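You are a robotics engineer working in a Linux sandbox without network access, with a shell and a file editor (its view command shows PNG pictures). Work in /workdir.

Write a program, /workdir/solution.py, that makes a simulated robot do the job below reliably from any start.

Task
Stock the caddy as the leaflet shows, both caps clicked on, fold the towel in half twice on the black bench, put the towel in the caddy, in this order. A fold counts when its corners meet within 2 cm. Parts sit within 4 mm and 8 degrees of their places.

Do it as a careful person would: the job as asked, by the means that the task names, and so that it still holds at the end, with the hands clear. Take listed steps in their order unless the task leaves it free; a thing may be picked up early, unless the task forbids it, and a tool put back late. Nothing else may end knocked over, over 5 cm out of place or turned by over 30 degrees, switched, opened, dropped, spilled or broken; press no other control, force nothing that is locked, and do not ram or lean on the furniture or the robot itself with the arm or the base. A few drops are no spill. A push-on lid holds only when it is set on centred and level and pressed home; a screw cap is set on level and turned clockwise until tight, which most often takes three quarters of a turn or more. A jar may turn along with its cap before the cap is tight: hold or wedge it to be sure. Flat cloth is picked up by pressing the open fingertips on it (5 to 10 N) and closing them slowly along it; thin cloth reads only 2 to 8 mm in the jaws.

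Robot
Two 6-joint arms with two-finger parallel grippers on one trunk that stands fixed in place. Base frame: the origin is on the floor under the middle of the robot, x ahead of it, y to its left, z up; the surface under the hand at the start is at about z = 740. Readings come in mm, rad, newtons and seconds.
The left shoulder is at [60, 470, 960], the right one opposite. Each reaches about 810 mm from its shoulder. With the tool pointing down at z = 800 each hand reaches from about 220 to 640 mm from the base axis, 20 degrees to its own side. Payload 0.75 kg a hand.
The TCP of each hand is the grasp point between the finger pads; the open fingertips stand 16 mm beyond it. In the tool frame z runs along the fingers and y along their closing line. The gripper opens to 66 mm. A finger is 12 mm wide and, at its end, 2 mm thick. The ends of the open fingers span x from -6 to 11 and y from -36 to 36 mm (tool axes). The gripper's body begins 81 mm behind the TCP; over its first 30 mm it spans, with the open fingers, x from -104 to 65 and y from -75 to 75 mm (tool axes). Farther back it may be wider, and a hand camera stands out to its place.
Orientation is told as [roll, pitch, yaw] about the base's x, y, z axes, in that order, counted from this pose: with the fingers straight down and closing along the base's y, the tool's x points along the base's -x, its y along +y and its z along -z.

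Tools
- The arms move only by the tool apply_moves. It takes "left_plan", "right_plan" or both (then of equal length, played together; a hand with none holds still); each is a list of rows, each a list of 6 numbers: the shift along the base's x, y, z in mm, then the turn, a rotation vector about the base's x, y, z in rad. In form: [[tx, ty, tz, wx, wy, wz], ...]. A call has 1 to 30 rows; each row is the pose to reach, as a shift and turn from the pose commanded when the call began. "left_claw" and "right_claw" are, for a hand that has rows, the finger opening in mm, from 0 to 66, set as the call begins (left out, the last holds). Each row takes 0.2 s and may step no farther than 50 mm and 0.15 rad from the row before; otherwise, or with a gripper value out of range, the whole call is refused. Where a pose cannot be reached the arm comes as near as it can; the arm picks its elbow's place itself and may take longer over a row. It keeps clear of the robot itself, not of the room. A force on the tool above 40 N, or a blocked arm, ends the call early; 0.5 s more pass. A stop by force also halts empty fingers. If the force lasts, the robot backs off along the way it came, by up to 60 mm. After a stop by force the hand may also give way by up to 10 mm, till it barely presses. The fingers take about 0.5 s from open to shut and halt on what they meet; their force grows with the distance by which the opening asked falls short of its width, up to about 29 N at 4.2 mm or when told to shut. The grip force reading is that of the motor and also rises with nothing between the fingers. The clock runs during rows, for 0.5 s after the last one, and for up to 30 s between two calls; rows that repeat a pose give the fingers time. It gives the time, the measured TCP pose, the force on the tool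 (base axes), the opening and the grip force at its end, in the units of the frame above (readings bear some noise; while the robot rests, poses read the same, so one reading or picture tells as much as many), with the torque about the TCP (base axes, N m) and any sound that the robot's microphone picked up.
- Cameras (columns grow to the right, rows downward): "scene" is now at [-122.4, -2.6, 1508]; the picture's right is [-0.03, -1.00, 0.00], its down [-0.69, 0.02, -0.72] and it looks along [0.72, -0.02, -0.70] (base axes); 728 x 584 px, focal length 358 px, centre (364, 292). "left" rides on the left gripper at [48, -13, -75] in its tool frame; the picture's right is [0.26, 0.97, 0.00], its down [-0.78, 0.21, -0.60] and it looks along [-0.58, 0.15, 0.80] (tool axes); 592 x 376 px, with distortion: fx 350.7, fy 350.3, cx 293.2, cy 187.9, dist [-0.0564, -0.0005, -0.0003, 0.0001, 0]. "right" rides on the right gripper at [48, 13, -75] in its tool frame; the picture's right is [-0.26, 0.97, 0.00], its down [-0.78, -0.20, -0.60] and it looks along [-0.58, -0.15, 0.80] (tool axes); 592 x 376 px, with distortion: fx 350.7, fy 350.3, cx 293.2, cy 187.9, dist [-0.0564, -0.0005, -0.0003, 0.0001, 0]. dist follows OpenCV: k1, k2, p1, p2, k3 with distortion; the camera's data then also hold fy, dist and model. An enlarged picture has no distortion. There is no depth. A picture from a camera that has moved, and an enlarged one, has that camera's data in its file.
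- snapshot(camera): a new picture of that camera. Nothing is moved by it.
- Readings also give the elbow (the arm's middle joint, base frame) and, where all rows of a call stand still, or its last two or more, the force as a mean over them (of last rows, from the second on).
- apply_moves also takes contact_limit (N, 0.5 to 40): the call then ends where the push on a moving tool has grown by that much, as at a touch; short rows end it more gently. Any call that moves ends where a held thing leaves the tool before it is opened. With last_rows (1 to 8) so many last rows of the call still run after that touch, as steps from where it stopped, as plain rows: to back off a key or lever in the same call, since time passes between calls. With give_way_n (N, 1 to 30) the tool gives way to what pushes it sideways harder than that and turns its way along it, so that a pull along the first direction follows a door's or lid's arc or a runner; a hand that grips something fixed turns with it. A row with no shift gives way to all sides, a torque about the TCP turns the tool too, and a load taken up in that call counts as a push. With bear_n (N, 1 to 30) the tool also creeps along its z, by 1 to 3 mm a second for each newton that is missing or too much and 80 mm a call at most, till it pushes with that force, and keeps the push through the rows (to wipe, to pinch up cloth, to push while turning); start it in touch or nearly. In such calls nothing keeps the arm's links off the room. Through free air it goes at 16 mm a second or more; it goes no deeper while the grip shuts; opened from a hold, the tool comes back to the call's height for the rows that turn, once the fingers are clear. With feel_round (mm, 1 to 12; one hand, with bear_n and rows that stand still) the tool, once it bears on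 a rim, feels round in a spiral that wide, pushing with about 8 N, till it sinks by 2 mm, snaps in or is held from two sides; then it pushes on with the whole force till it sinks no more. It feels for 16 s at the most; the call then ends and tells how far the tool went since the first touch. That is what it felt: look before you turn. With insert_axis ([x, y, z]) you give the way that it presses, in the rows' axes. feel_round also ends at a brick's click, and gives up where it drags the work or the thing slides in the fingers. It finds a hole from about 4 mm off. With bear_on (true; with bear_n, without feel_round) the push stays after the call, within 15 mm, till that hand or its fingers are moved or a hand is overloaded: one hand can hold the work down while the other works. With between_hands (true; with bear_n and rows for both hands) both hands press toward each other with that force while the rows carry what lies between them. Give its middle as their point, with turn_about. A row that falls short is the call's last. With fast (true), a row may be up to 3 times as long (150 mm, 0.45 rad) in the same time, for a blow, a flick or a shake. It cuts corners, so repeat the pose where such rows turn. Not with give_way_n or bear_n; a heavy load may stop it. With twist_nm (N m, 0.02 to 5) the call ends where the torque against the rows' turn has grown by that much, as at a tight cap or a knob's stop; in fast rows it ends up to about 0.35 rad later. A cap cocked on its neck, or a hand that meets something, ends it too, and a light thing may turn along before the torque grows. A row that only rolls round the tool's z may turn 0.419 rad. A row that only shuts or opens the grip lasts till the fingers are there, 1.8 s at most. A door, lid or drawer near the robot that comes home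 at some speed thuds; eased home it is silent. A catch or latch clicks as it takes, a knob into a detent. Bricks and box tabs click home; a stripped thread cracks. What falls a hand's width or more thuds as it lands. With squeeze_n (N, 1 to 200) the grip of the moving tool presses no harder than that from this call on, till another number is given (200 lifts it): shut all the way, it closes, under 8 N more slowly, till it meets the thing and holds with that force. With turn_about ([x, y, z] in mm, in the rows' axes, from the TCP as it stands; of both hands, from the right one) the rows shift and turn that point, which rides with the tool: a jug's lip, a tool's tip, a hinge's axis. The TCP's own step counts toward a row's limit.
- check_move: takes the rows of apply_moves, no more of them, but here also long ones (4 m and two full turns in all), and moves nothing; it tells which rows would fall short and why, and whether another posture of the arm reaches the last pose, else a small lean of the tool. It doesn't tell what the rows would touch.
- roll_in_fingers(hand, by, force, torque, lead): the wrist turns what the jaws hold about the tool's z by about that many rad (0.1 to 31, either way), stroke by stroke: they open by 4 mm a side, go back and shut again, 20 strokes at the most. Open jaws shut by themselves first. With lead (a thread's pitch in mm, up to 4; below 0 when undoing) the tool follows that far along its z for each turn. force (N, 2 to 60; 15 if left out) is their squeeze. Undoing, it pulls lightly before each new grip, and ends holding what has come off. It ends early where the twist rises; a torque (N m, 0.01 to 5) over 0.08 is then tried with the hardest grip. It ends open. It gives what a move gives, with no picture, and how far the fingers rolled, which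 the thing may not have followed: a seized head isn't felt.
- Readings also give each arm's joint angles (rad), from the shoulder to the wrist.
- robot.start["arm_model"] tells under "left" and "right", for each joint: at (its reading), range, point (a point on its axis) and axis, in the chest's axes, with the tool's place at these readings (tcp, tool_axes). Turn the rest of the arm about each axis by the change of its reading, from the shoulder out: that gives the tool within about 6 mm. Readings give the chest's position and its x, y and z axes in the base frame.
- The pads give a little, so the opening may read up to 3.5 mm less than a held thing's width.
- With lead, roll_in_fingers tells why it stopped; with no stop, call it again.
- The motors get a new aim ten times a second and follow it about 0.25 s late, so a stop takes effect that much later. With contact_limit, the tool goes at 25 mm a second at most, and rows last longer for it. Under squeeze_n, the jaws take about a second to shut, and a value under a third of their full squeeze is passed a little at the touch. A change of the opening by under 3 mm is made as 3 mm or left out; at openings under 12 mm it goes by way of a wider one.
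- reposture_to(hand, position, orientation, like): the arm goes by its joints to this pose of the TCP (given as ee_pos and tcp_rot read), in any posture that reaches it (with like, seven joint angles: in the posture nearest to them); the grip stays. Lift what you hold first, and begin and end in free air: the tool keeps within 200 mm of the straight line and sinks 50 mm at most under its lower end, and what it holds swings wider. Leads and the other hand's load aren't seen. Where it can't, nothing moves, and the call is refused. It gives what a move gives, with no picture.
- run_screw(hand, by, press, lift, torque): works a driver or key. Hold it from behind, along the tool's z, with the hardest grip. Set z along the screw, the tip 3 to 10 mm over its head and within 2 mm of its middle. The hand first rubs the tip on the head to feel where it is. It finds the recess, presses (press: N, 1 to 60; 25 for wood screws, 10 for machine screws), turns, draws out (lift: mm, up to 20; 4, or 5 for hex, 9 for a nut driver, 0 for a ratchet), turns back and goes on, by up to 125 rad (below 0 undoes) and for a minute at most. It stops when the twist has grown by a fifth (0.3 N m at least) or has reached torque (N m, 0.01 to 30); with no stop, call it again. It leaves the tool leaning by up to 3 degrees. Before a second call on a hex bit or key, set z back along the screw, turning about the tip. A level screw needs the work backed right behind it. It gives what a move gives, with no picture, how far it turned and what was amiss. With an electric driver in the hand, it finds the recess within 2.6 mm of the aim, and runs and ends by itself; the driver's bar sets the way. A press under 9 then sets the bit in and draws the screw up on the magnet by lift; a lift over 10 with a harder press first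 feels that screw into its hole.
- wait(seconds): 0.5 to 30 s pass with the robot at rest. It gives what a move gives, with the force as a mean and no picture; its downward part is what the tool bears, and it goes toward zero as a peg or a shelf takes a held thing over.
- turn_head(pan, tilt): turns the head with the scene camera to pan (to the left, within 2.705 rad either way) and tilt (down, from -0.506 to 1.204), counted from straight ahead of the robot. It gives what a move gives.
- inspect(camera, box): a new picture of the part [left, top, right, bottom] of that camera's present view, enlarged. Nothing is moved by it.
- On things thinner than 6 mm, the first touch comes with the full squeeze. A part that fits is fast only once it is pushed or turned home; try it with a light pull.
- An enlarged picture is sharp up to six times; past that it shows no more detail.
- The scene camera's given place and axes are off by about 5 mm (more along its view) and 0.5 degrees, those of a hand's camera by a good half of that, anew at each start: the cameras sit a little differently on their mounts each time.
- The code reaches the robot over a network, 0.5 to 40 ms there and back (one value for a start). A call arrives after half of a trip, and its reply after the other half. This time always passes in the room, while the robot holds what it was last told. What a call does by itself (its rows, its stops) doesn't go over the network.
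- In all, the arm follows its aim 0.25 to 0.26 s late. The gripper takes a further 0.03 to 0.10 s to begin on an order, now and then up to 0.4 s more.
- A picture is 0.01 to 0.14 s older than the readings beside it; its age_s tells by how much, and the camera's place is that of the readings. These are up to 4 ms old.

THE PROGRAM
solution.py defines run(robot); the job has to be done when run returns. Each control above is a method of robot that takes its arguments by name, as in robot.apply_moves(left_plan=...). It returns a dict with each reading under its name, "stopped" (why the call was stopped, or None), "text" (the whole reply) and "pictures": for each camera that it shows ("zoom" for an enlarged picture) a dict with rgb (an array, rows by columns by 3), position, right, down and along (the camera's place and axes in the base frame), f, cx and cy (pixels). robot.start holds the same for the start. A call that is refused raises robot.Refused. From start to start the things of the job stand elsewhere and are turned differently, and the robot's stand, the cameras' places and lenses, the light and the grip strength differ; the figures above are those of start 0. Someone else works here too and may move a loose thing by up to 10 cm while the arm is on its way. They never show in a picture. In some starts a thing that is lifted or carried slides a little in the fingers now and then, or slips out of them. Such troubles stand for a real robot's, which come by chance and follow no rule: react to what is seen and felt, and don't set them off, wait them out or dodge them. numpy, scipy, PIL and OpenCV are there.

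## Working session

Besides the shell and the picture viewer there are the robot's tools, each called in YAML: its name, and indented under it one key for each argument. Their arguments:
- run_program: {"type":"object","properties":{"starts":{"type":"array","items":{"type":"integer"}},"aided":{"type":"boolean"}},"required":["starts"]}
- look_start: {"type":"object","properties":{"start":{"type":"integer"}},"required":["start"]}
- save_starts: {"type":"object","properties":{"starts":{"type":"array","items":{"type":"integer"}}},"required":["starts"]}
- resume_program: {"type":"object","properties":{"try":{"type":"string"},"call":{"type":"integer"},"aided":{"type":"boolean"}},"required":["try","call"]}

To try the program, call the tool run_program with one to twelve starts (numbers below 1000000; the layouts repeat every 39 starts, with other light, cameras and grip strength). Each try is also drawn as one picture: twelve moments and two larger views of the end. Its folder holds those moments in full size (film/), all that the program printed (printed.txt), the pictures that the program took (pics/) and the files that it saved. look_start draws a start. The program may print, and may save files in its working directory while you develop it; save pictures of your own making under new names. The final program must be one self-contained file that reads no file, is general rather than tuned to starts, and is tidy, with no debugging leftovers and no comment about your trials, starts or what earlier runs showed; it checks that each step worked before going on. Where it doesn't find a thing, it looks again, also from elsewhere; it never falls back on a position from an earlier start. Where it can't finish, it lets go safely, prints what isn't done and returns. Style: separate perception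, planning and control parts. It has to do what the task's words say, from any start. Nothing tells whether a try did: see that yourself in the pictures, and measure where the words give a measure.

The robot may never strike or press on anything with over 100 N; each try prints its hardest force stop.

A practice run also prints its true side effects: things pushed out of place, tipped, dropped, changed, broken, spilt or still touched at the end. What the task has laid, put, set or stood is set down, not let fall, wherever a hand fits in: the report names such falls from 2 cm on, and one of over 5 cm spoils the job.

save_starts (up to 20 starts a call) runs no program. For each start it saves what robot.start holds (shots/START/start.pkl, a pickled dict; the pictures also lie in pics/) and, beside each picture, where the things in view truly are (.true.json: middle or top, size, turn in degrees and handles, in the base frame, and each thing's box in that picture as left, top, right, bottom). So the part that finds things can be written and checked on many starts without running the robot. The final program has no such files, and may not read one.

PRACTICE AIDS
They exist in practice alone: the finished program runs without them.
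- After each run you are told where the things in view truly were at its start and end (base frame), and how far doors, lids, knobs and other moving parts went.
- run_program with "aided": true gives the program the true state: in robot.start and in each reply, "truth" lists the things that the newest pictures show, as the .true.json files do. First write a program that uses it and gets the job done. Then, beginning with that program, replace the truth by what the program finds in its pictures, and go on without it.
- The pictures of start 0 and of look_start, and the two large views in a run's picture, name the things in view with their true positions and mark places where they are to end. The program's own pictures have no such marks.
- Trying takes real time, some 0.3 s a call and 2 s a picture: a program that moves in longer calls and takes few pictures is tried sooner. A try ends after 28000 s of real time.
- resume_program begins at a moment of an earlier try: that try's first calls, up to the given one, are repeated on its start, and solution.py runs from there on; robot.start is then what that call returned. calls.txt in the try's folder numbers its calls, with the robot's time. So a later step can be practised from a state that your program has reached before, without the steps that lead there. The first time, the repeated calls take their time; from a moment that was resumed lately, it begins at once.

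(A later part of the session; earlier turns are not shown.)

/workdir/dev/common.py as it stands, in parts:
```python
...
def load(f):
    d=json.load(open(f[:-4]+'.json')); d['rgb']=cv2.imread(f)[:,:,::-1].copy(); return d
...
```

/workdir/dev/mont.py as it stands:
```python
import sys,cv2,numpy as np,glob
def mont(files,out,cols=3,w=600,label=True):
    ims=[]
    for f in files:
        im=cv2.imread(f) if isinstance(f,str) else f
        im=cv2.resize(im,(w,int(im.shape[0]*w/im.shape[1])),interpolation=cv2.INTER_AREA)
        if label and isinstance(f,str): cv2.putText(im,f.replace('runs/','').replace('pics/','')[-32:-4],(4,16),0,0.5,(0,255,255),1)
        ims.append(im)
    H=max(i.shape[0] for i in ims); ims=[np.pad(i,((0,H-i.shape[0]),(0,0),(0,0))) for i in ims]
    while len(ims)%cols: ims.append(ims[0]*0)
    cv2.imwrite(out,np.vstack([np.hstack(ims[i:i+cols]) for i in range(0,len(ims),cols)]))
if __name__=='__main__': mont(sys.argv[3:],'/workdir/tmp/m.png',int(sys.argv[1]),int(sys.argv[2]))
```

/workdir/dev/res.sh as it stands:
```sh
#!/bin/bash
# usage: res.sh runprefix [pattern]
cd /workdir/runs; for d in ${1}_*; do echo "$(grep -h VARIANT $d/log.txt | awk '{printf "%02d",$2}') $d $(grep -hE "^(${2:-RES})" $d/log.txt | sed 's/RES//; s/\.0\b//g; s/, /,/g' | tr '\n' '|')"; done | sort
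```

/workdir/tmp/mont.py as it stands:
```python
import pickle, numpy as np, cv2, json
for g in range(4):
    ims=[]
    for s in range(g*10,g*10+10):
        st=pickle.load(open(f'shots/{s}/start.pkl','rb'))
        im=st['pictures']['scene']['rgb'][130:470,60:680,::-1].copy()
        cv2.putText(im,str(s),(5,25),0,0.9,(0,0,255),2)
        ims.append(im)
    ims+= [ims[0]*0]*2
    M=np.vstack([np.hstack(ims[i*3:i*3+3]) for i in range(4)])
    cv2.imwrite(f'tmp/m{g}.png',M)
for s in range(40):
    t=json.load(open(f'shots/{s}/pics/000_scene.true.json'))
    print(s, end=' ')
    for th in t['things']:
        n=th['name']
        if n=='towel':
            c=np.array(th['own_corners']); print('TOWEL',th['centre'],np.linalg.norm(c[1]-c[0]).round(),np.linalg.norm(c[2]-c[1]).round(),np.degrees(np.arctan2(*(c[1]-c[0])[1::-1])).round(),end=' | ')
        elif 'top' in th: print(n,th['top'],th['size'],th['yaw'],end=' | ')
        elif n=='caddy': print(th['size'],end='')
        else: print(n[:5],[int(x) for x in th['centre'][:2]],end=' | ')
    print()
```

```bash
cd /workdir && cat src/x_v.py src/x_k.py src/dev.py src/k_kin.py src/p_ctl.py
```

```text
F=[dict(inset=45,twist=0),dict(inset=45,twist=12),dict(inset=60,twist=6),dict(inset=72,twist=0)]
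S=[dict(edge='short',at=35,release=14),dict(edge='short',at=45,release=35),dict(edge='short',at=35,release=50),
   dict(edge='crease',at=100,release=14),dict(edge='crease',at=75,release=14),dict(edge='crease',at=55,release=14),
   dict(edge='crease',at=90,release=26),dict(edge='crease',at=90,release=20,tilt=15),
   dict(edge='long',at=100,release=14),dict(edge='long',at=70,release=14),dict(edge='long',at=90,release=30),dict(edge='long',at=50,release=25)]
VARS=[{**F[i%4],**s} for i,s in enumerate(S)]
def clear2(rig):
    L=rig.left; k=0
    rig.call('snapshot',camera='scene')
    for t in sorted([t for t in TRUTH if 'size' in t and 'centre' in t and t['name'] in NAMES.values()],key=lambda t:-t['size'][2]):
        c=np.array(t['centre'])
        if 300<c[0]<570 and c[1]<385:
            r=tool_axes(0); g=at_height(c,740+max(22,t['size'][2]-15)); h=vec(400+70*k,495,g[2]+1); k+=1
            rig.follow({L:[(g+90*UP,r),(g,r)]},left_claw=66,speed=240); rig.claw([L],0,2)
            rig.follow({L:[(g+75*UP,r),(h+75*UP,r),(h,r)]},speed=240); rig.claw([L],66,1); rig.move(L,h+80*UP,speed=240)
    return k
def setup(robot):
    rig=Rig(robot); eyes=Eyes(rig); hands=Hands(rig,eyes); st=Stocker(rig,eyes,hands); fo=Folder(rig,eyes,hands,st)
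    for a in rig.arms.values(): rig.anchor(a)
    if clear2(rig): clear2(rig)
    st.survey(); t=fo.see(1); C=dev_corners(); d=at_height(C.mean(0)-np.mean([t.corner(a,b) for a in(1,-1) for b in(1,-1)],0),0)
    for a in rig.arms.values(): a.offset.learn(t.middle,t.middle+d)
    T=truth('caddy','top')
    if T: st.arm.offset.learn(st.caddy.origin,at_height(T[0]['top'],740))
    return rig,st,fo,t
def report(tag):
    H=dev_corners(); dev_log('RES',tag,dev_spread(H),(H-H[1])[[0,2,3]].round())
def run(robot):
  try:
    v=variant(len(VARS),'k'); dev_log('VARIANT',v); P.update(VARS[v]); dev_log('RES',*VARS[v].values())
    for k,x in VARS[v].items():
        if '.' in k: setattr(globals()[k.split('.')[0]+'_PINCH'],k.split('.')[1],x)
    END_PINCH.least=STACK_PINCH.least=1.5
    rig,st,fo,t=setup(robot)
    fo.fold_lengthwise(t); t=fo.see(2); D=dev_corners(); dev_log('RES F1',(D[3]-D[0])[:2],(D[2]-D[1])[:2])
    fo.fold_across(t); t=fo.see(4); report('F2'); dev_log('PIC2',rig.calls)
    fo.stow(t); fo.see(4,744); report('T'); dev_log('PIC3',rig.calls)
  except Exception:
    import traceback; dev_log('RES ERR',traceback.format_exc()[-300:])
import json, pickle, time, os
_LOG = None
TRUTH = []
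def dev_log(*a):
    global _LOG
    if _LOG is None: _LOG = open('log.txt', 'w')
    def f(x):
        if isinstance(x, (np.ndarray, float, np.floating)): return np.round(x, 1 if np.abs(x).max(initial=0) > 20 else 2).tolist()
        if isinstance(x, (list, tuple)): return [f(y) for y in x]
        return x
    print(*[f(x) for x in a], file=_LOG, flush=True)
def dev_call(rig, control, arguments, reply):
    rig.calls += 1
    if 'truth' in reply: TRUTH[:] = reply['truth']
    if 'left_ee_pos' in reply:
        extra = [l for l in reply['text'].split('\n') if not l.startswith(('left_', 'right_', 'chest', 'head', 'time', 'left j', 'right j', 'stops so'))]
        opts = {k: v for k, v in arguments.items() if not k.endswith('plan') and k not in ('like', 'position', 'orientation')}
        hs = [h for h in SIDES if h + '_plan' in arguments or arguments.get('hand') == h]
        dev_log(' #', rig.calls, reply['time_s'], control[:5], *[x for h in hs for x in (h[0].upper(), reply[h + '_ee_pos'], 'F', reply[h + '_force'], 'op', reply[h + '_opening'])], opts or '', extra or '')
    for name, pic in reply.get('pictures', {}).items():
        os.makedirs('p', exist_ok=True)
        cv2.imwrite(f'p/{rig.calls:03d}_{name}.png', pic['rgb'][:, :, ::-1])
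        d = {k: np.asarray(v).tolist() for k, v in pic.items() if k != 'rgb'}
        d['readings'] = {k: v for k, v in rig.readings.items() if k.startswith(('left_', 'right_'))}
        d['camera'] = arguments.get('camera'); d['truth'] = reply.get('truth')
        json.dump(d, open(f'p/{rig.calls:03d}_{name}.json', 'w'))
def truth(name, key=None): return [t for t in TRUTH if t['name'] == name and (key is None or key in t)]
def variant(n, tag):
    for i in range(999):
        try: os.makedirs(f'/tmp/var_{tag}/{i}'); return i % n
        except FileExistsError: pass
def dev_zoom(rig, pts):
    c = rig.robot.start['pictures'].get('scene') or rig.call('snapshot', camera='scene')['pictures']['scene']
    d = np.array(pts, float) - c['position']; z = d @ c['along']
    u = np.stack([c['cx'] + c['f'] * (d @ c['right']) / z, c['cy'] + c['f'] * (d @ c['down']) / z], -1)
    rig.call('inspect', camera='scene', box=[int(x) for x in (*np.maximum(u.min(0), 0), *np.minimum(u.max(0), (728, 584)))])

NAMES={'brush':'round brush','red tape':'red tape roll','blue tape':'blue tape roll','bag roll':'waste bag roll','cap':'peg cap'}
def dev_near(kind,p):
    T=truth(NAMES[kind.name],'centre')
    if not T: return None,None
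    t=min(T,key=lambda t:norm((np.array(t['centre'])-p)[:2])); return at_height(t['centre'],t['centre'][2]-t['size'][2]/2),t['tilt']
def dev_part(tag,arm,s,guess):
    f,tilt=dev_near(s.kind,s.foot)
    dev_log(tag,s.kind.name,s.foot,'d',s.foot-guess,'q',s.share,s.contrast,s.seen,'tilt',round(np.degrees(s.pose.tilt),1),*(('ERR',s.foot-f,tilt) if f is not None else ()))
def dev_held(arm,view,s):
    p=view.tool.inverse()@s.pose
    dev_log('held',s.kind.name,p.origin,'d',p.origin-arm.held.pose.origin,'dax',np.degrees(p.axes[:,2]-arm.held.pose.axes[:,2]),'q',s.share,s.contrast,s.seen,'true',*dev_near(s.kind,s.foot))
def dev_caddy(tag,s,guess=None):
    if s is None: return
    t=truth('caddy','top')
    dev_log(tag,s.foot,'yaw',round(np.degrees(heading(s.pose.axes[:,0])),1),'tilt',round(np.degrees(s.pose.tilt),1),'q',s.share,s.contrast,s.seen,*(('d',s.pose(THICK_PEG)-guess(THICK_PEG)) if guess else ()),*(('true',t[0]['top'],t[0]['yaw']) if t else ()))
def dev_true(seat):
    t=truth('caddy','top')
    if not t: return
    P=Pose(at_height(t[0]['top'],740),turn(np.radians(t[0]['yaw']+90)*UP)); f,tilt=dev_near(seat.kind,P(seat.foot))
    if f is not None: dev_log('true miss',P.inverse()(f)-seat.foot,tilt)
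def dev_leaflet(rig):
    dev_zoom(rig,[[700,-100,740],[700,-600,740],[850,-100,1020],[850,-600,1020]]); dev_log('LEAFLET',rig.calls)
def dev_corners():
    t=truth('towel'); return np.array(t[0]['own_corners']) if t else None
def dev_spread(C): return round(max(norm((a-b)[:2]) for a in C for b in C))
def dev_towel(t):
    dev_log('towel',t.middle,t.length,t.width,round(t.area/402/297,2),'corners',*[t.corner(a,b)[:2] for a,b in((-1,1),(-1,-1),(1,-1),(1,1))],'true',dev_corners())
def dev_hang(rig,arm,c):
    dev_zoom(rig,[c+[-120,170,0],c+[-120,-170,0],c+[200,170,300],c+[200,-170,300]])
    C=dev_corners()
    if C is not None: dev_log('hang',arm.opening,(C-arm.pose()[0]).round())
# ======================================================================
# Planning
# ======================================================================

class Chain:
    """Kinematics of one arm, and how its soft joints trail their aim."""

    MOVING = [0, 1, 3, 4, 5, 6]

    def __init__(self, start, side):
        model = start["arm_model"][side]
        origin, axes = np.array(start["chest position"]), np.array(start["chest axes"])
        self.home = np.array(model["at"])[self.MOVING]
        self.limits = np.array(model["range"])[self.MOVING]
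        self.points = np.array(model["point"])[self.MOVING] @ axes + origin
        self.axes = [unit(a) for a in np.array(model["axis"])[self.MOVING] @ axes]
        self.tcp = np.array(model["tcp"]) @ axes + origin
        self.tool = turn(turn_of((np.array(model["tool_axes"]) @ axes).T))
        self.shoulder = self.points[1]
        self.hand_length = norm(self.tcp - self.points[4])
        self.length = norm(self.points[2] - self.shoulder) + norm(self.points[4] - self.points[2])

    def stretch(self, position, rotation):
        """How far the wrist is from the shoulder at this pose, as a share of the arm's length."""
        return norm(position - self.hand_length * rotation[:, 2] - self.shoulder) / self.length

    def least_lean(self, point):
        """How far the tool has to lean away from the shoulder to reach a point with ease."""
        leans, offset = np.arange(-0.3, 1.2, 0.02), point - self.shoulder
        wrist = np.hypot(norm(offset[:2]) - self.hand_length * np.sin(leans), offset[2] + self.hand_length * np.cos(leans))
        return min(leans[wrist < 0.95 * self.length], default=np.inf)

    def leaning(self, tips, yaw, tilt=np.eye(3)):
        """Tool axes at this yaw and tilt that lean no more than it takes to get the fingertips to a point."""
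        choices = [tilt @ tool_axes(yaw, lean) for lean in np.arange(0, 1.0, 0.02)]
        return min(choices, key=lambda axes: max(0.955, self.stretch(tips - fingertip(axes), axes)))

    def outward(self, point):
        return heading(point - self.shoulder)

    def forward(self, joints):
        """TCP, tool axes and Jacobian at these joint angles."""
        rot, shift, points, axes = np.eye(3), np.zeros(3), [], []
        for point, axis, angle in zip(self.points, self.axes, joints - self.home):
            points.append(rot @ point + shift)
            axes.append(rot @ axis)
            step = turn(axis * angle)
            shift = shift + rot @ (point - step @ point)
            rot = rot @ step
        tcp, axes = rot @ self.tcp + shift, np.array(axes)
        return tcp, rot @ self.tool, np.vstack([np.cross(axes, tcp - np.array(points)).T, axes.T])

    def inverse(self, position, rotation, joints):
        """Joint angles for a pose, found from a nearby posture."""
        joints = np.array(joints, float)
        outward = position - self.hand_length * rotation[:, 2] - self.shoulder
        position = position - outward * max(0.0, 1 - 0.992 * self.length / norm(outward))
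        for _ in range(25):
            tcp, axes, jacobian = self.forward(joints)
            error = np.r_[position - tcp, 200 * turn_of(rotation @ axes.T)]
            if np.abs(error).max() < 0.03:
                break
            jacobian[3:] *= 200
            step = np.linalg.solve(jacobian.T @ jacobian + 25 * np.eye(6), jacobian.T @ error)
            joints = np.clip(joints + step * min(1.0, 0.4 / np.abs(step).max()), *self.limits.T)
        return joints

    def trailing(self, position):
        """Per joint: its sag under gravity, and half the width of its friction band."""
        radius = norm((position - self.shoulder)[:2])
        sag = vec(0, 1.5 + 0.036 * radius, 9.5, 0, 1.5, 0)
        band = vec(4.5, 0.5 + 0.024 * radius, 8.5, 2.5, 2.0, 4.0)
        return sag / 1000, band / 1000


# ======================================================================
# Control
# ======================================================================

class Arm:
    """One arm's state: what it reads and what it was told."""

    def __init__(self, rig, side):
        self.rig, self.side = rig, side
        self.chain = Chain(rig.readings, side)
        self.aim = None
        self.aim_known = False
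        self.offset = Offset()
        self.held = None
        self.sinking = []

    def read(self, name):
        return self.rig.readings[f"{self.side}_{name}"]

    @property
    def opening(self):
        return self.read("opening")

    def pose(self):
        rotation = Rotation.from_euler("xyz", self.read("tcp_rot")).as_matrix() @ TOOL_DOWN
        return np.array(self.read("ee_pos"), float), rotation

    def joints(self):
        return self.chain.inverse(*self.pose(), np.array(self.read("joint angles"))[Chain.MOVING])

    def guess_aim(self, pushing=0.0):
        """Reckon the commanded pose anew, after the robot changed it by itself."""
        position = self.pose()[0]
        joints = self.joints() - self.chain.trailing(position)[0]
        position, rotation, _ = self.chain.forward(joints)
        self.aim, self.aim_known = (position - pushing * UP, rotation), False

    def aims_for(self, poses, push=1.0):
        """Commands that bring the tool through these poses despite sag and, by the share push, friction."""
        joints = self.joints()
        sag, band = self.chain.trailing(self.pose()[0])
        lag = joints - self.chain.inverse(*self.aim, joints)
        drag = np.clip((sag - lag) / band, -1, 1)
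        rest = lag - (sag - band * drag)
        aims = []
        for position, rotation in poses:
            target = self.chain.inverse(position, rotation, joints)
            drag = np.clip(drag + (target - joints) / 0.003, -1, 1)
            if self.aim_known:
                rest = rest * np.exp(-np.abs(target - joints) / 0.05)
            sag, band = self.chain.trailing(position)
            aims.append(self.chain.forward(target - (sag - push * band * drag) - rest)[:2])
            joints = target
        return aims


class Rig:
    """The robot's controls, in absolute poses."""

    def __init__(self, robot):
        self.robot, self.readings = robot, robot.start
        self.calls = 0  # dev
        self.arms = {side: Arm(self, side) for side in SIDES}
        self.left, self.right = self.arms["left"], self.arms["right"]
        for arm in self.arms.values():
            arm.guess_aim()

    def call(self, control, **arguments):
        reply = getattr(self.robot, control)(**arguments)
        if "left_ee_pos" in reply:
            self.readings = reply
        dev_call(self, control, arguments, reply)  # dev
        return reply

    def anchor(self, arm):
        """Make the commanded pose known again. The hand must be in free air."""
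        if arm.aim_known:
            return
        position, rotation = arm.aim
        angles = Rotation.from_matrix(rotation @ TOOL_DOWN).as_euler("xyz")
        try:
            reply = self.call("reposture_to", hand=arm.side, position=position.tolist(),
                              orientation=angles.tolist(), like=arm.read("joint angles"))
            arm.aim_known = not reply["stopped"]
        except self.robot.Refused:
            pass

    def can_reach(self, arm, poses):
        rows = [np.r_[position - arm.aim[0], turn_of(rotation @ arm.aim[1].T)].tolist() for position, rotation in poses]
        reply = self.call("check_move", **{f"{arm.side}_plan": rows})
        dev_log("check", reply["text"][:200])  # dev
        return "fall short" not in reply["text"]

    def send(self, aims, **options):
        """Play commanded poses, a list for each arm, in calls of 30 rows at the most."""
        count = len(next(iter(aims.values())))
        for first in range(0, count, 30):
            plans = {}
            for arm, poses in aims.items():
                plans[f"{arm.side}_plan"] = [
                    np.r_[position - arm.aim[0], turn_of(rotation @ arm.aim[1].T)].tolist()
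                    for position, rotation in poses[first:first + 30]]
            reply = self.call("apply_moves", **plans, **options)
            for arm, poses in aims.items():
                arm.aim = poses[min(first + 30, count) - 1]
                if reply["stopped"]:
                    arm.aim, arm.aim_known = arm.pose(), False
                elif "bear_n" in options or f"{arm.side} hand out of reach" in reply["text"]:
                    arm.guess_aim(options.get("bear_n", 0.0))
            if reply["stopped"] or not all(arm.aim is poses[min(first + 30, count) - 1] for arm, poses in aims.items()):
                break
        return reply

    def follow(self, paths, speed=150.0, **options):
        """Move one or both tools through waypoints, starting and ending gently."""
        routes = {arm: [arm.pose()] + list(path) for arm, path in paths.items()}
        lengths = np.max([[max(norm(b[0] - a[0]), 270 * norm(turn_of(b[1] @ a[1].T)), 1e-3)
                           for a, b in zip(route, route[1:])] for route in routes.values()], axis=0)
        marks = np.r_[0, np.cumsum(lengths)]
        stations, done = [], 0.0
        while done < marks[-1]:
            done = min(marks[-1], done + min(0.2 * speed, 8 + done, 4 + 0.5 * (marks[-1] - done)))
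            stations.append(done)
        aims = {}
        for arm, route in routes.items():
            poses = []
            for station in stations:
                i = min(np.searchsorted(marks, station) - 1, len(lengths) - 1)
                share, (p, r), (q, s) = (station - marks[i]) / lengths[i], route[i], route[i + 1]
                poses.append((p + share * (q - p), turn(share * turn_of(s @ r.T)) @ r))
            aims[arm] = arm.aims_for(poses)
        return self.send(split_long_steps(aims), **options)

    def travel(self, paths, speed=240.0, **options):
        """Follow waypoints through free air."""
        reply = self.follow(paths, speed, **options)
        if reply["stopped"]:
            raise Failure(f"a move was cut short ({reply['stopped']})")

    def move(self, arm, position, rotation=None, **options):
        rotation = arm.pose()[1] if rotation is None else rotation
        return self.follow({arm: [(position, rotation)]}, **options)

    def settle(self, targets, within=1.5, tries=4):
        """Nudge the tools till their readings are at the targets; tells the error left."""
        for attempt in range(tries + 1):
            errors = {arm: max(norm(p - arm.pose()[0]), 100 * norm(turn_of(r @ arm.pose()[1].T)))
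                      for arm, (p, r) in targets.items()}
            astray = {arm: [targets[arm]] for arm in targets if errors[arm] > within}
            if not astray or attempt == tries:
                break
            self.travel(astray)
        dev_log("settled", attempt, list(errors.values()))  # dev
        return max(errors.values())

    def relax(self, arm):
        """Take the push off the joints, so that the tool creeps no farther."""
        self.send(split_long_steps({arm: arm.aims_for([arm.pose()], push=0.0)}))

    def stay(self, arms, rows=1, **options):
        return self.send({arm: [arm.aim] * rows for arm in arms}, **options)

    def claw(self, arms, opening, rows=1, **options):
        return self.stay(arms, rows, **{f"{arm.side}_claw": float(opening) for arm in arms}, **options)


def split_long_steps(aims):
    """Put in rows wherever a step between commanded poses is too long for one row."""
    result = {arm: [] for arm in aims}
    last = {arm: arm.aim for arm in aims}
    for row in zip(*aims.values()):
        steps = {arm: (p - last[arm][0], turn_of(r @ last[arm][1].T)) for arm, (p, r) in zip(aims, row)}
        count = 1 + int(max(max(norm(shift) / 48, norm(w) / 0.14) for shift, w in steps.values()))
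        for arm, (shift, w) in steps.items():
            p, r = last[arm]
            result[arm] += [(p + shift * k / count, turn(w * k / count) @ r) for k in range(1, count + 1)]
            last[arm] = result[arm][-1]
    return result
```

```bash
cd /workdir && dev/res.sh 031; ls runs | tail -12; ls runs/031_start23 runs/031_start23/film
```

```text
00 031_start23  45 0 short 35 14| op 3.8 3.8| F1 [6,-12] [10,-10]| op 6.6| mv 22.1| land [-0.01,0.48,-0.39]| F2 48 [[-8,35,18],[10,-10,5],[-2,22,13]]| op 11.2| T 370 [[208,281,-4],[-11,-17,0],[220,258,-1]]|
01 031_start296  45 12 short 45 35| op 3.7 5| F1 [8,-14] [6,-10]| op 6| mv 17.94| land [-0.17,0.22,-1.15]| F2 40 [[-14,23,22],[7,-11,5],[-4,12,12]]| op 11.6| T 54 [[54,3,18],[19,-18,1],[41,-4,13]]|
02 031_start179  60 6 short 35 50| op 4.1 3.8| F1 [8,-12] [6,-9]| op 6.7| mv 16.08| land [-2.54,0.46,-1.67]| F2 32 [[-10,19,20],[6,-9,5],[-4,11,13]]| op 9.9| T 41 [[22,8,23],[-17,-6,0],[14,5,20]]|
03 031_start413  72 0 crease 100 14| op 4.2 4.2| F1 [11,-11] [4,-10]| op 6.1| mv 12.78| land [-0.41,0.44,-2.27]| F2 36 [[-10,23,18],[4,-10,5],[-1,9,12]]| op 10.2| T 81 [[-33,-51,19],[-49,-8,1],[-51,-63,1]]|
04 031_start62  45 0 crease 75 14| op 4.2 4.2| F1 [7,-12] [7,-11]| op 6.5| mv 19.28| land [-1.73,0.36,-1.19]| F2 38 [[-14,22,18],[7,-10,5],[-3,5,13]]| op 11.3| T 27 [[-7,-5,16],[-22,-9,0],[-13,-24,7]]|
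05 031_start335  45 12 crease 55 14| op 4 4| F1 [11,-12] [12,-10]| op 6.2| mv 18.66| land [-0.89,-0.5,-1.68]| F2 43 [[-16,24,24],[12,-9,4],[-5,9,13]]| op 12| T 56 [[-42,-1,32],[-48,-2,0],[-53,-18,19]]|
06 031_start374  60 6 crease 90 26| op 4 4| F1 [9,-15] [3,-14]| op 6.5| mv 13.48| land [-1.57,0.8,-1.59]| F2 32 [[-9,15,19],[4,-14,3],[0,5,13]]| op 9.6| T 59 [[-38,-19,29],[-52,-27,0],[-38,-38,22]]|
07 031_start140  72 0 crease 90 20 15| op 4.2 4| F1 [9,-11] [9,-8]| op 6.3| mv 11.08| land [-0.47,1.6,-1.46]| F2 36 [[-14,20,18],[9,-8,5],[-8,5,12]]| op 9.9| T 59 [[-50,-5,9],[-21,-6,0],[-56,-19,0]]|
08 031_start452  45 0 long 100 14| op 5.7 4.3| F1 [8,-12] [11,-10]| op 6.8| mv 16.14| land [0.46,1.98,-1.49]| F2 68 [[-12,53,17],[10,-11,5],[-1,36,12]]| op 8.9| T 87 [[12,-45,38],[-22,-84,26],[-2,-55,17]]|
09 031_start101  45 12 long 70 14| op 3.8 5.1| F1 [10,-14] [5,-12]| op 6.7| mv 16.6| land [-1,0.09,-1.99]| F2 45 [[-22,23,17],[6,-12,4],[-7,12,12]]| op 11.8| T 40 [[-1,28,30],[-7,-12,14],[-9,19,26]]|
10 031_start257  60 6 long 90 30| op 3.9 4| F1 [11,-14] [8,-12]| op 6.5| mv 13.06| land [-0.5,-0.37,-1.15]| F2 26 [[-2,13,19],[9,-11,4],[3,3,13]]| op 9.7| T 214 [[-7,-200,6],[-46,-193,4],[-45,-209,5]]|
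11 031_start218  72 0 long 50 25| op 4 8| F1 [8,-10] [4,-9]| op 6| mv 10.85| land [0.32,1.89,-2.43]| F2 30 [[-8,18,18],[5,-9,5],[0,7,12]]| op 13.2| T 28 [[12,14,35],[1,-12,28],[12,4,32]]|
031_start101
031_start140
031_start179
031_start218
031_start23
031_start257
031_start296
031_start335
031_start374
031_start413
031_start452
031_start62
runs/031_start23:
calls.txt
film
film.png
log.txt
p
pics
printed.txt
solution.py

runs/031_start23/film:
00_0s.png
01_7s.png
02_18s.png
03_32s.png
04_43s.png
05_57s.png
06_68s.png
07_79s.png
08_95s.png
09_115s.png
10_131s.png
11_145s.png
```

```bash
cd /workdir && for d in runs/031_*; do n=$(grep PIC2 $d/log.txt | awk '{printf "%03d",$2}'); echo $d/p/${n}_zoom.png; done > tmp/l2; python3 dev/mont.py 4 420 $(cat tmp/l2); cp tmp/m.png tmp/m2.png; for d in runs/031_*; do n=$(grep PIC3 $d/log.txt | awk '{printf "%03d",$2}'); echo $d/p/${n}_zoom.png; done > tmp/l3; python3 dev/mont.py 4 420 $(cat tmp/l3); cat tmp/l2
```

```text
runs/031_start101/p/065_zoom.png
runs/031_start140/p/063_zoom.png
runs/031_start179/p/066_zoom.png
runs/031_start218/p/065_zoom.png
runs/031_start23/p/064_zoom.png
runs/031_start257/p/069_zoom.png
runs/031_start296/p/063_zoom.png
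runs/031_start335/p/066_zoom.png
runs/031_start374/p/066_zoom.png
runs/031_start413/p/061_zoom.png
runs/031_start452/p/062_zoom.png
runs/031_start62/p/069_zoom.png
```

View /workdir/tmp/m2.png

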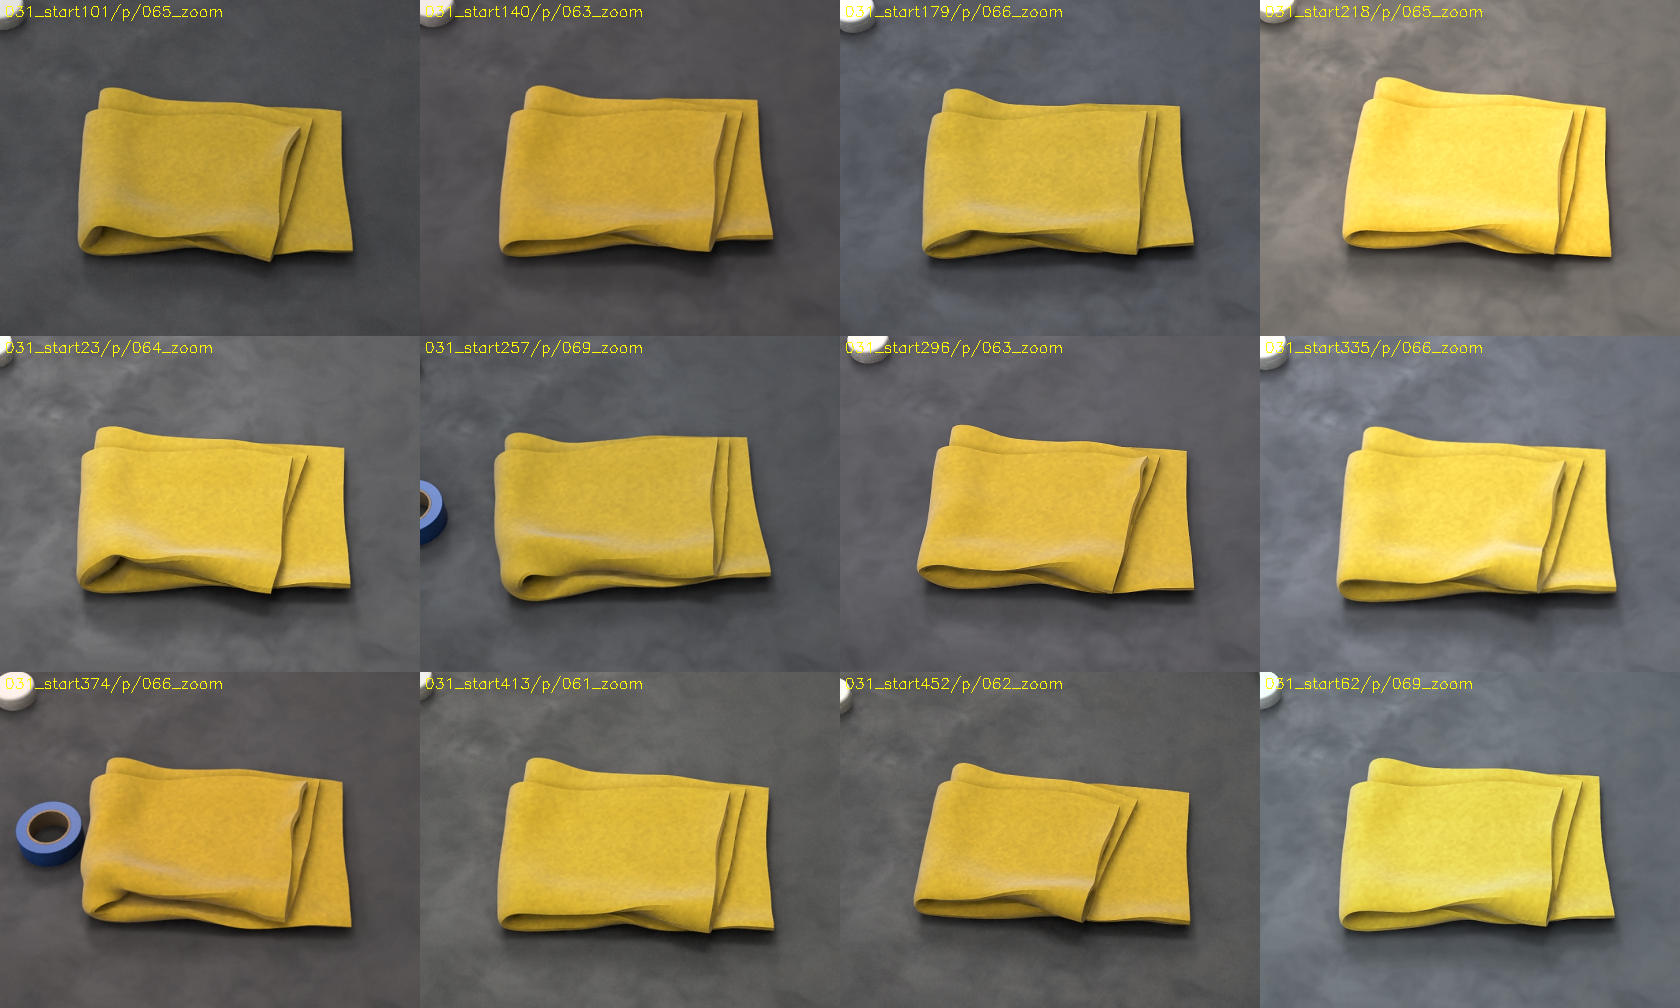

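View /workdir/tmp/m.png

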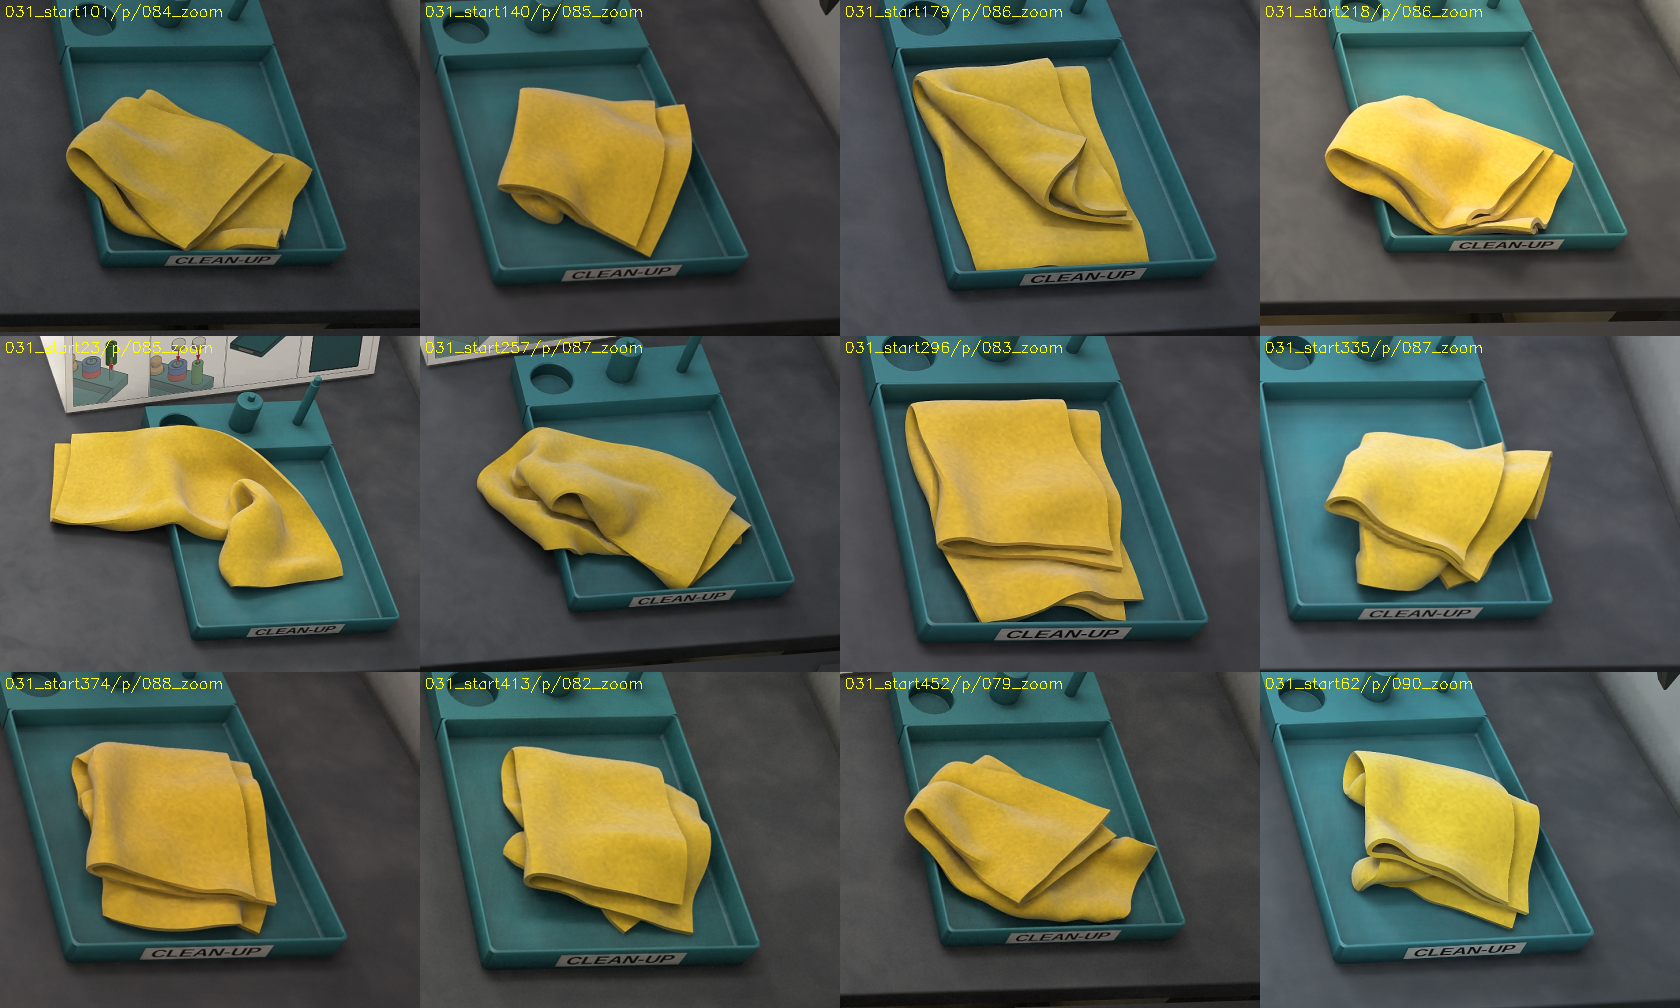

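```bash
cd /workdir && sed -n '/PIC2/,$p' runs/031_start296/log.txt | cut -c1-220; ls runs/031_start296/p; cat src/m_plan.py | head -70
```

```text
PIC2 63
 # 64 113.7 apply R [438.8, -24.4, 784.1] F [0.8, 1.6, 3.2] op 65.9 {'right_claw': 66.0} 
 # 65 114.4 apply R [437.3, -25.9, 782.8] F [9.7, 9.6, -3.6] op 65.9  
 # 66 115.1 apply R [438.1, -25.5, 786.1] F [8.7, 10.1, -4.2] op 65.9  
settled 2 [1.53]
edge right [435.1, -45.6, 764.0] d 2.15
 # 68 115.9 apply R [440.1, -28.7, 783.5] F [9.8, 9.5, -3.9] op 65.9  
settled 1 [1.05]
 # 69 116.8 apply R [439.5, -28.9, 771.4] F [-8.1, -8.3, 2.9] op 65.9  
 # 70 118.3 apply R [439.7, -27.6, 763.9] F [-12.6, -14.0, 17.6] op 66.0 {'bear_n': 12, 'insert_axis': [0.0, 0.0, -1.0]} 
pressed [0.36, 0.38, -9.56]
 # 71 120.7 apply R [451.1, -9.0, 760.3] F [-7.0, -9.1, 6.6] op 39.0 {'squeeze_n': 6, 'bear_n': 12, 'insert_axis': [0.0, 0.0, -1.0], 'right_claw': 0.0} 
 # 72 122.3 apply R [452.6, -1.8, 762.9] F [-5.7, -6.4, 10.0] op 12.7 {'right_claw': 0.0, 'squeeze_n': 200, 'bear_n': 12, 'insert_axis': [0.0, 0.0, -1.0]} 
 # 73 123.4 apply R [447.6, 1.9, 773.4] F [-9.3, -11.7, 2.6] op 11.6  
RES op 11.6
 # 74 124.2 repos R [452.4, 7.3, 778.6] F [-7.7, -8.1, 0.0] op 11.4 {'hand': 'right'} 
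 # 75 130.7 apply R [479.1, -197.8, 983.9] F [9.6, 7.8, 0.6] op 11.2  
 # 76 133.4 apply R [504.5, -398.8, 990.4] F [-9.7, -1.2, -3.2] op 11.1  
hang 11.1 [[10.0, -30.0, 3.0], [-30.0, -28.0, -14.0], [-34.0, -35.0, -9.0], [2.0, -37.0, 7.0]]
 # 78 137.4 apply R [366.4, -398.1, 795.0] F [6.8, 0.5, -4.4] op 11.1  
 # 79 138.5 apply R [365.4, -398.4, 794.9] F [3.3, -1.0, -3.3] op 48.1 {'right_claw': 48.0} 
 # 80 140.4 apply R [326.4, -397.4, 856.2] F [1.4, -0.9, -5.0] op 48.1  
 # 81 145.2 apply R [339.7, -480.1, 1031.3] F [-1.2, 1.5, -4.7] op 48.1  
towel [415.6, -385.8, 768.0] 235.3 166.7 0.25 corners [309.4, -332.9] [297.0, -435.1] [509.5, -470.4] [534.7, -313.6] true [[354.0, -428.0, 765.0], [300.0, -431.0, 747.0], [319.0, -449.0, 748.0], [341.0, -435.0, 760.0]]
RES T 54 [[54.0, 3.0, 18.0], [19.0, -18.0, 1.0], [41.0, -4.0, 13.0]]
PIC3 83
003_scene.json
003_scene.png
014_scene.json
014_scene.png
017_zoom.json
017_zoom.png
018_zoom.json
018_zoom.png
019_zoom.json
019_zoom.png
020_zoom.json
020_zoom.png
024_left.json
024_left.png
025_right.json
025_right.png
040_zoom.json
040_zoom.png
041_zoom.json
041_zoom.png
045_left.json
045_left.png
048_left.json
048_left.png
056_zoom.json
056_zoom.png
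057_zoom.json
057_zoom.png
062_zoom.json
062_zoom.png
063_zoom.json
063_zoom.png
067_right.json
067_right.png
077_zoom.json
077_zoom.png
082_zoom.json
082_zoom.png
083_zoom.json
083_zoom.png
STAND_FRONT, STAND_TOP = 190.0, 835.0
FULL_STRETCH = 0.968


def fingertip(rotation):
    """From the TCP to the lowest point between the fingertips."""
    return rotation @ vec(2.5 + 5.5 * np.clip(-6 * rotation[2, 0], -1, 1), 0, 16)


def hand_points(opening):
    """Points on the fingers, the gripper's body and the cameras, in the tool frame."""
    points = []
    for z in (16, 11, 5, -3, -13, -25, -40, -55, -70):
        back, front = np.interp(z, [-70, -55, 16], [-20, -30, -3]), np.interp(z, [-70, -55, -20, 16], [20, 27, 16, 8])
        for y in (opening / 2, opening / 2 + np.interp(z, [-42, 16], [25, 2])):
            points += [(x, side * y, z) for x in (back, (back + front) / 2, front) for side in (-1, 1)]
    points += [(x, y, -81) for x in (-40, -5, 30) for y in range(-75, 76, 25)]
    points += [(x, y, z) for x, z in ((52, -72), (62, -76), (66, -86), (52, -100), (38, -86)) for y in (-25, 0, 25)]
    points += [(x, y, -88) for x in (-104, -75) for y in (-21, 21)]
    return np.array(points, float)


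def part_points(kind, foot):
    return foot + edge_ring(np.zeros(3), kind.solid.radius, 12)[:, :3]


class Obstacles:
    """What stands on the bench, as upright posts."""

    def __init__(self):
        self.posts = np.zeros((0, 4))

    def add(self, tops, radius):
        tops = np.reshape(tops, (-1, 3))
        self.posts = np.vstack([self.posts, np.c_[tops, np.full(len(tops), radius)]])

    def add_part(self, kind, foot):
        for cloud in kind.solid.clouds:
            self.add(foot + cloud[:, 2].max() * UP, np.linalg.norm(cloud[:, :2], axis=1).max())

    def add_caddy(self, pose):
        self.add(pose(RIM_EDGES[::4, :3]), 6.0)
        self.add(pose([WELL, THICK_PEG, THIN_PEG]), 38.0)
        self.add(pose([at_height(THICK_PEG, 88), at_height(THIN_PEG, 110)]), 20.0)

    def add_towel(self, towel, near):
        spots = at_height(near, towel.top) + grid(64, 64, 0, step=4.0)
        self.add([spot for spot in spots if 2 < towel.depth(spot) < 36], 3.0)

    def shift(self, by):
        self.posts[:, :3] += by

    def clearance(self, points):
        """The least distance of these points from the posts and the robot's stand."""
        middle = points.mean(0)[:2]
        span = np.linalg.norm(points[:, :2] - middle, axis=1).max()
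        posts = self.posts[np.linalg.norm(self.posts[:, :2] - middle, axis=1) < span + 70]
        points = points[points[:, 2] < STAND_TOP + 40]
        aside = np.linalg.norm(points[:, None, :2] - posts[:, :2], axis=2) - posts[:, 3]
        gaps = np.r_[np.c_[aside.ravel(), (points[:, None, 2] - posts[:, 2]).ravel()],
                     points[:, ::2] - [STAND_FRONT, STAND_TOP]]
        return float(np.min(np.linalg.norm(np.maximum(gaps, 0), axis=1) + np.minimum(gaps.max(1), 0), initial=30.0))


class Grasp:
    """How the hand stands to a part that it takes; shift moves the grip off the part's middle."""

    def __init__(self, kind, yaw, lean, shift=0.0):
        self.kind, self.yaw, self.lean, self.shift = kind, yaw, lean, shift
        self.rotation = tool_axes(yaw, lean)
```

```bash
cd /workdir && python3 -c "
import json
for f in ['runs/031_start218/p/065_zoom.json','runs/031_start218/p/086_zoom.json']:
    d=json.load(open(f))
    for t in d['truth']:
        if t['name'] in('towel',) or 'caddy' in t['name']: print(t)
"; sed -n '/^class Towel/,/^class [A-SU-Z]/p' src/e_things.py; cat src/f_eyes.py
```

```text
{'name': 'towel', 'centre': [430.0, 49.0, 752.0], 'corners': [[360.0, 149.0, 754.0], [351.0, -59.0, 745.0], [495.0, -61.0, 748.0], [517.0, 137.0, 748.0]], 'top_z': 773.0, 'own_corners': [[482.0, -34.0, 761.0], [490.0, -52.0, 743.0], [495.0, -61.0, 748.0], [490.0, -45.0, 755.0]], 'lies_open': 0.29}
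{'name': 'caddy', 'top': [410.0, -375.0, 744.0], 'size': [200.0, 234.0], 'yaw': -90.0}
{'name': 'caddy', 'centre': [448.0, -375.0, 790.0], 'size': [216.0, 325.0, 100.0], 'yaw': -90.0, 'tilt': 0, 'foot_top_z': [740.0, 840.0]}
{'name': 'towel', 'centre': [362.0, -335.0, 769.0], 'corners': [[363.0, -221.0, 782.0], [273.0, -376.0, 806.0], [358.0, -457.0, 775.0], [453.0, -331.0, 747.0]], 'top_z': 806.0, 'own_corners': [[369.0, -431.0, 782.0], [357.0, -445.0, 747.0], [358.0, -457.0, 775.0], [369.0, -441.0, 779.0]], 'lies_open': 0.24}
{'name': 'caddy', 'top': [410.0, -375.0, 744.0], 'size': [200.0, 234.0], 'yaw': -90.0}
{'name': 'caddy', 'centre': [447.0, -375.0, 790.0], 'size': [216.0, 325.0, 100.0], 'yaw': -90.0, 'tilt': 0, 'foot_top_z': [740.0, 840.0]}
class Towel:
    """The outline of the towel, lying so many layers thick."""

    def __init__(self, view, layers=1, base=BENCH):
        pixels = largest_outline(towel_tint(view) > 0.5)
        if pixels is None:
            raise Failure("the towel is not to be seen")
        self.top = base + layers * TOWEL_THICKNESS
        outline = view.at_level(pixels, self.top)
        outward = np.cross(np.roll(outline, -6, 0) - np.roll(outline, 6, 0), UP)
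        outward *= np.sign(((outline - outline.mean(0)) * outward).sum())
        facing = ((view.eye - outline) * outward).sum(1) > 0
        outline[facing] = view.at_level(pixels[facing], base + 1.5)
        self.outline = outline * [1, 1, 0] + self.top * UP
        self.sighted = in_plain_sight(view, pixels)
        self.polygon = np.float32(self.outline[:, :2])
        self.area = cv2.contourArea(self.polygon)
        middle, lengthwise, self.length, self.width = enclosing_box(self.outline)
        self.middle = at_height(middle, self.top)
        self.left = max([lengthwise, -lengthwise, np.cross(UP, lengthwise), np.cross(lengthwise, UP)], key=lambda v: v[1])
        self.ahead = np.cross(self.left, UP)

    def corner(self, ahead, left):
        """The corner that lies farthest that way; each sign is 1 or -1."""
        return self.outline[np.argmax(self.outline @ (ahead * self.ahead + left * self.left))]

    def depth(self, point):
        """How far inside the outline a point lies; below 0 outside."""
        return cv2.pointPolygonTest(self.polygon, (float(point[0]), float(point[1])), True)

    def edge(self, point, way, half_width=10.0, span=40.0):
        """Where the line that runs this way through a point near the edge crosses it."""
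        offsets = self.outline - point
        near = self.sighted & (np.abs(offsets @ np.cross(UP, way)) < half_width) & (np.abs(offsets @ way) < span)
        if near.sum() < 4:
            raise Failure("the towel's edge is not where it should be")
        return at_height(point + np.median(offsets[near] @ way) * way, self.top)


class Eyes:
    """The three cameras, with their colour casts and the hand cameras' mounting errors taken out."""

    def __init__(self, rig):
        self.rig = rig
        pictures = {name: rig.readings.get("pictures", {}).get(name) or self.picture(name) for name in ("scene", *SIDES)}
        self.balance = {name: grey_balance(picture) for name, picture in pictures.items()}
        self.whole = View(pictures["scene"])
        self.mounts = {}

    def picture(self, camera):
        return self.rig.call("snapshot", camera=camera)["pictures"][camera]

    def scene(self, low, high):
        """The scene camera's view of the box between two corners, enlarged."""
        corners = [(x, y, z) for x in (low[0], high[0]) for y in (low[1], high[1]) for z in (low[2], high[2])]
        pixels = self.whole.project(corners)
        first = np.clip(pixels.min(0), 0, self.whole.size - 40)
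        last = np.clip(pixels.max(0), first + 40, self.whole.size)
        picture = self.rig.call("inspect", camera="scene", box=[int(v) for v in (*first, *last)])["pictures"]["zoom"]
        return View(picture, self.balance["scene"])

    def around(self, point, half, height=60.0):
        return self.scene(point - [half, half, 0], point + [half, half, height])

    def hand(self, arm, skew=np.eye(3)):
        """A hand camera's view, the fingers blanked; skew is how the hand is turned from its reading."""
        view = View(self.picture(arm.side), self.balance[arm.side])
        position, rotation = arm.pose()
        read, view.tool = Pose(position, rotation), Pose(position, skew @ rotation)
        if self.mounts.get(arm) is None:
            self.mounts[arm] = find_mount(view, read, arm.opening)
            dev_log("mount", arm.side, self.mounts[arm] and self.mounts[arm].origin)  # dev
        fix = view.tool @ (self.mounts[arm] or Pose(np.zeros(3))).inverse() @ read.inverse()
        view.eye, view.axes = fix(view.eye), fix.axes @ view.axes
        hide_fingers(view, view.tool, arm.opening)
        return view


class Offset:
    """How far an arm's readings lie from the scene camera's, learned where both have seen a part."""

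    def __init__(self):
        self.places, self.shifts = [], []

    def learn(self, seen, read):
        if norm(read - seen) < 45:
            self.places.append(seen)
            self.shifts.append(read - seen)

    def __call__(self, point):
        """A point of the scene camera's, as the arm reads it."""
        if not self.places:
            return point
        shifts = np.array(self.shifts)
        usual = np.linalg.norm(shifts - np.median(shifts, 0), axis=1) < 16
        if not usual.any():
            return point
        places = np.vstack([np.array(self.places)[usual], point])
        kinship = 100 + 64 * np.exp(-np.square(places[:, None] - places).sum(2) / (2 * 350.0 ** 2))
        return point + kinship[-1, :-1] @ np.linalg.solve(kinship[:-1, :-1] + 2 * np.eye(usual.sum()), shifts[usual])
```

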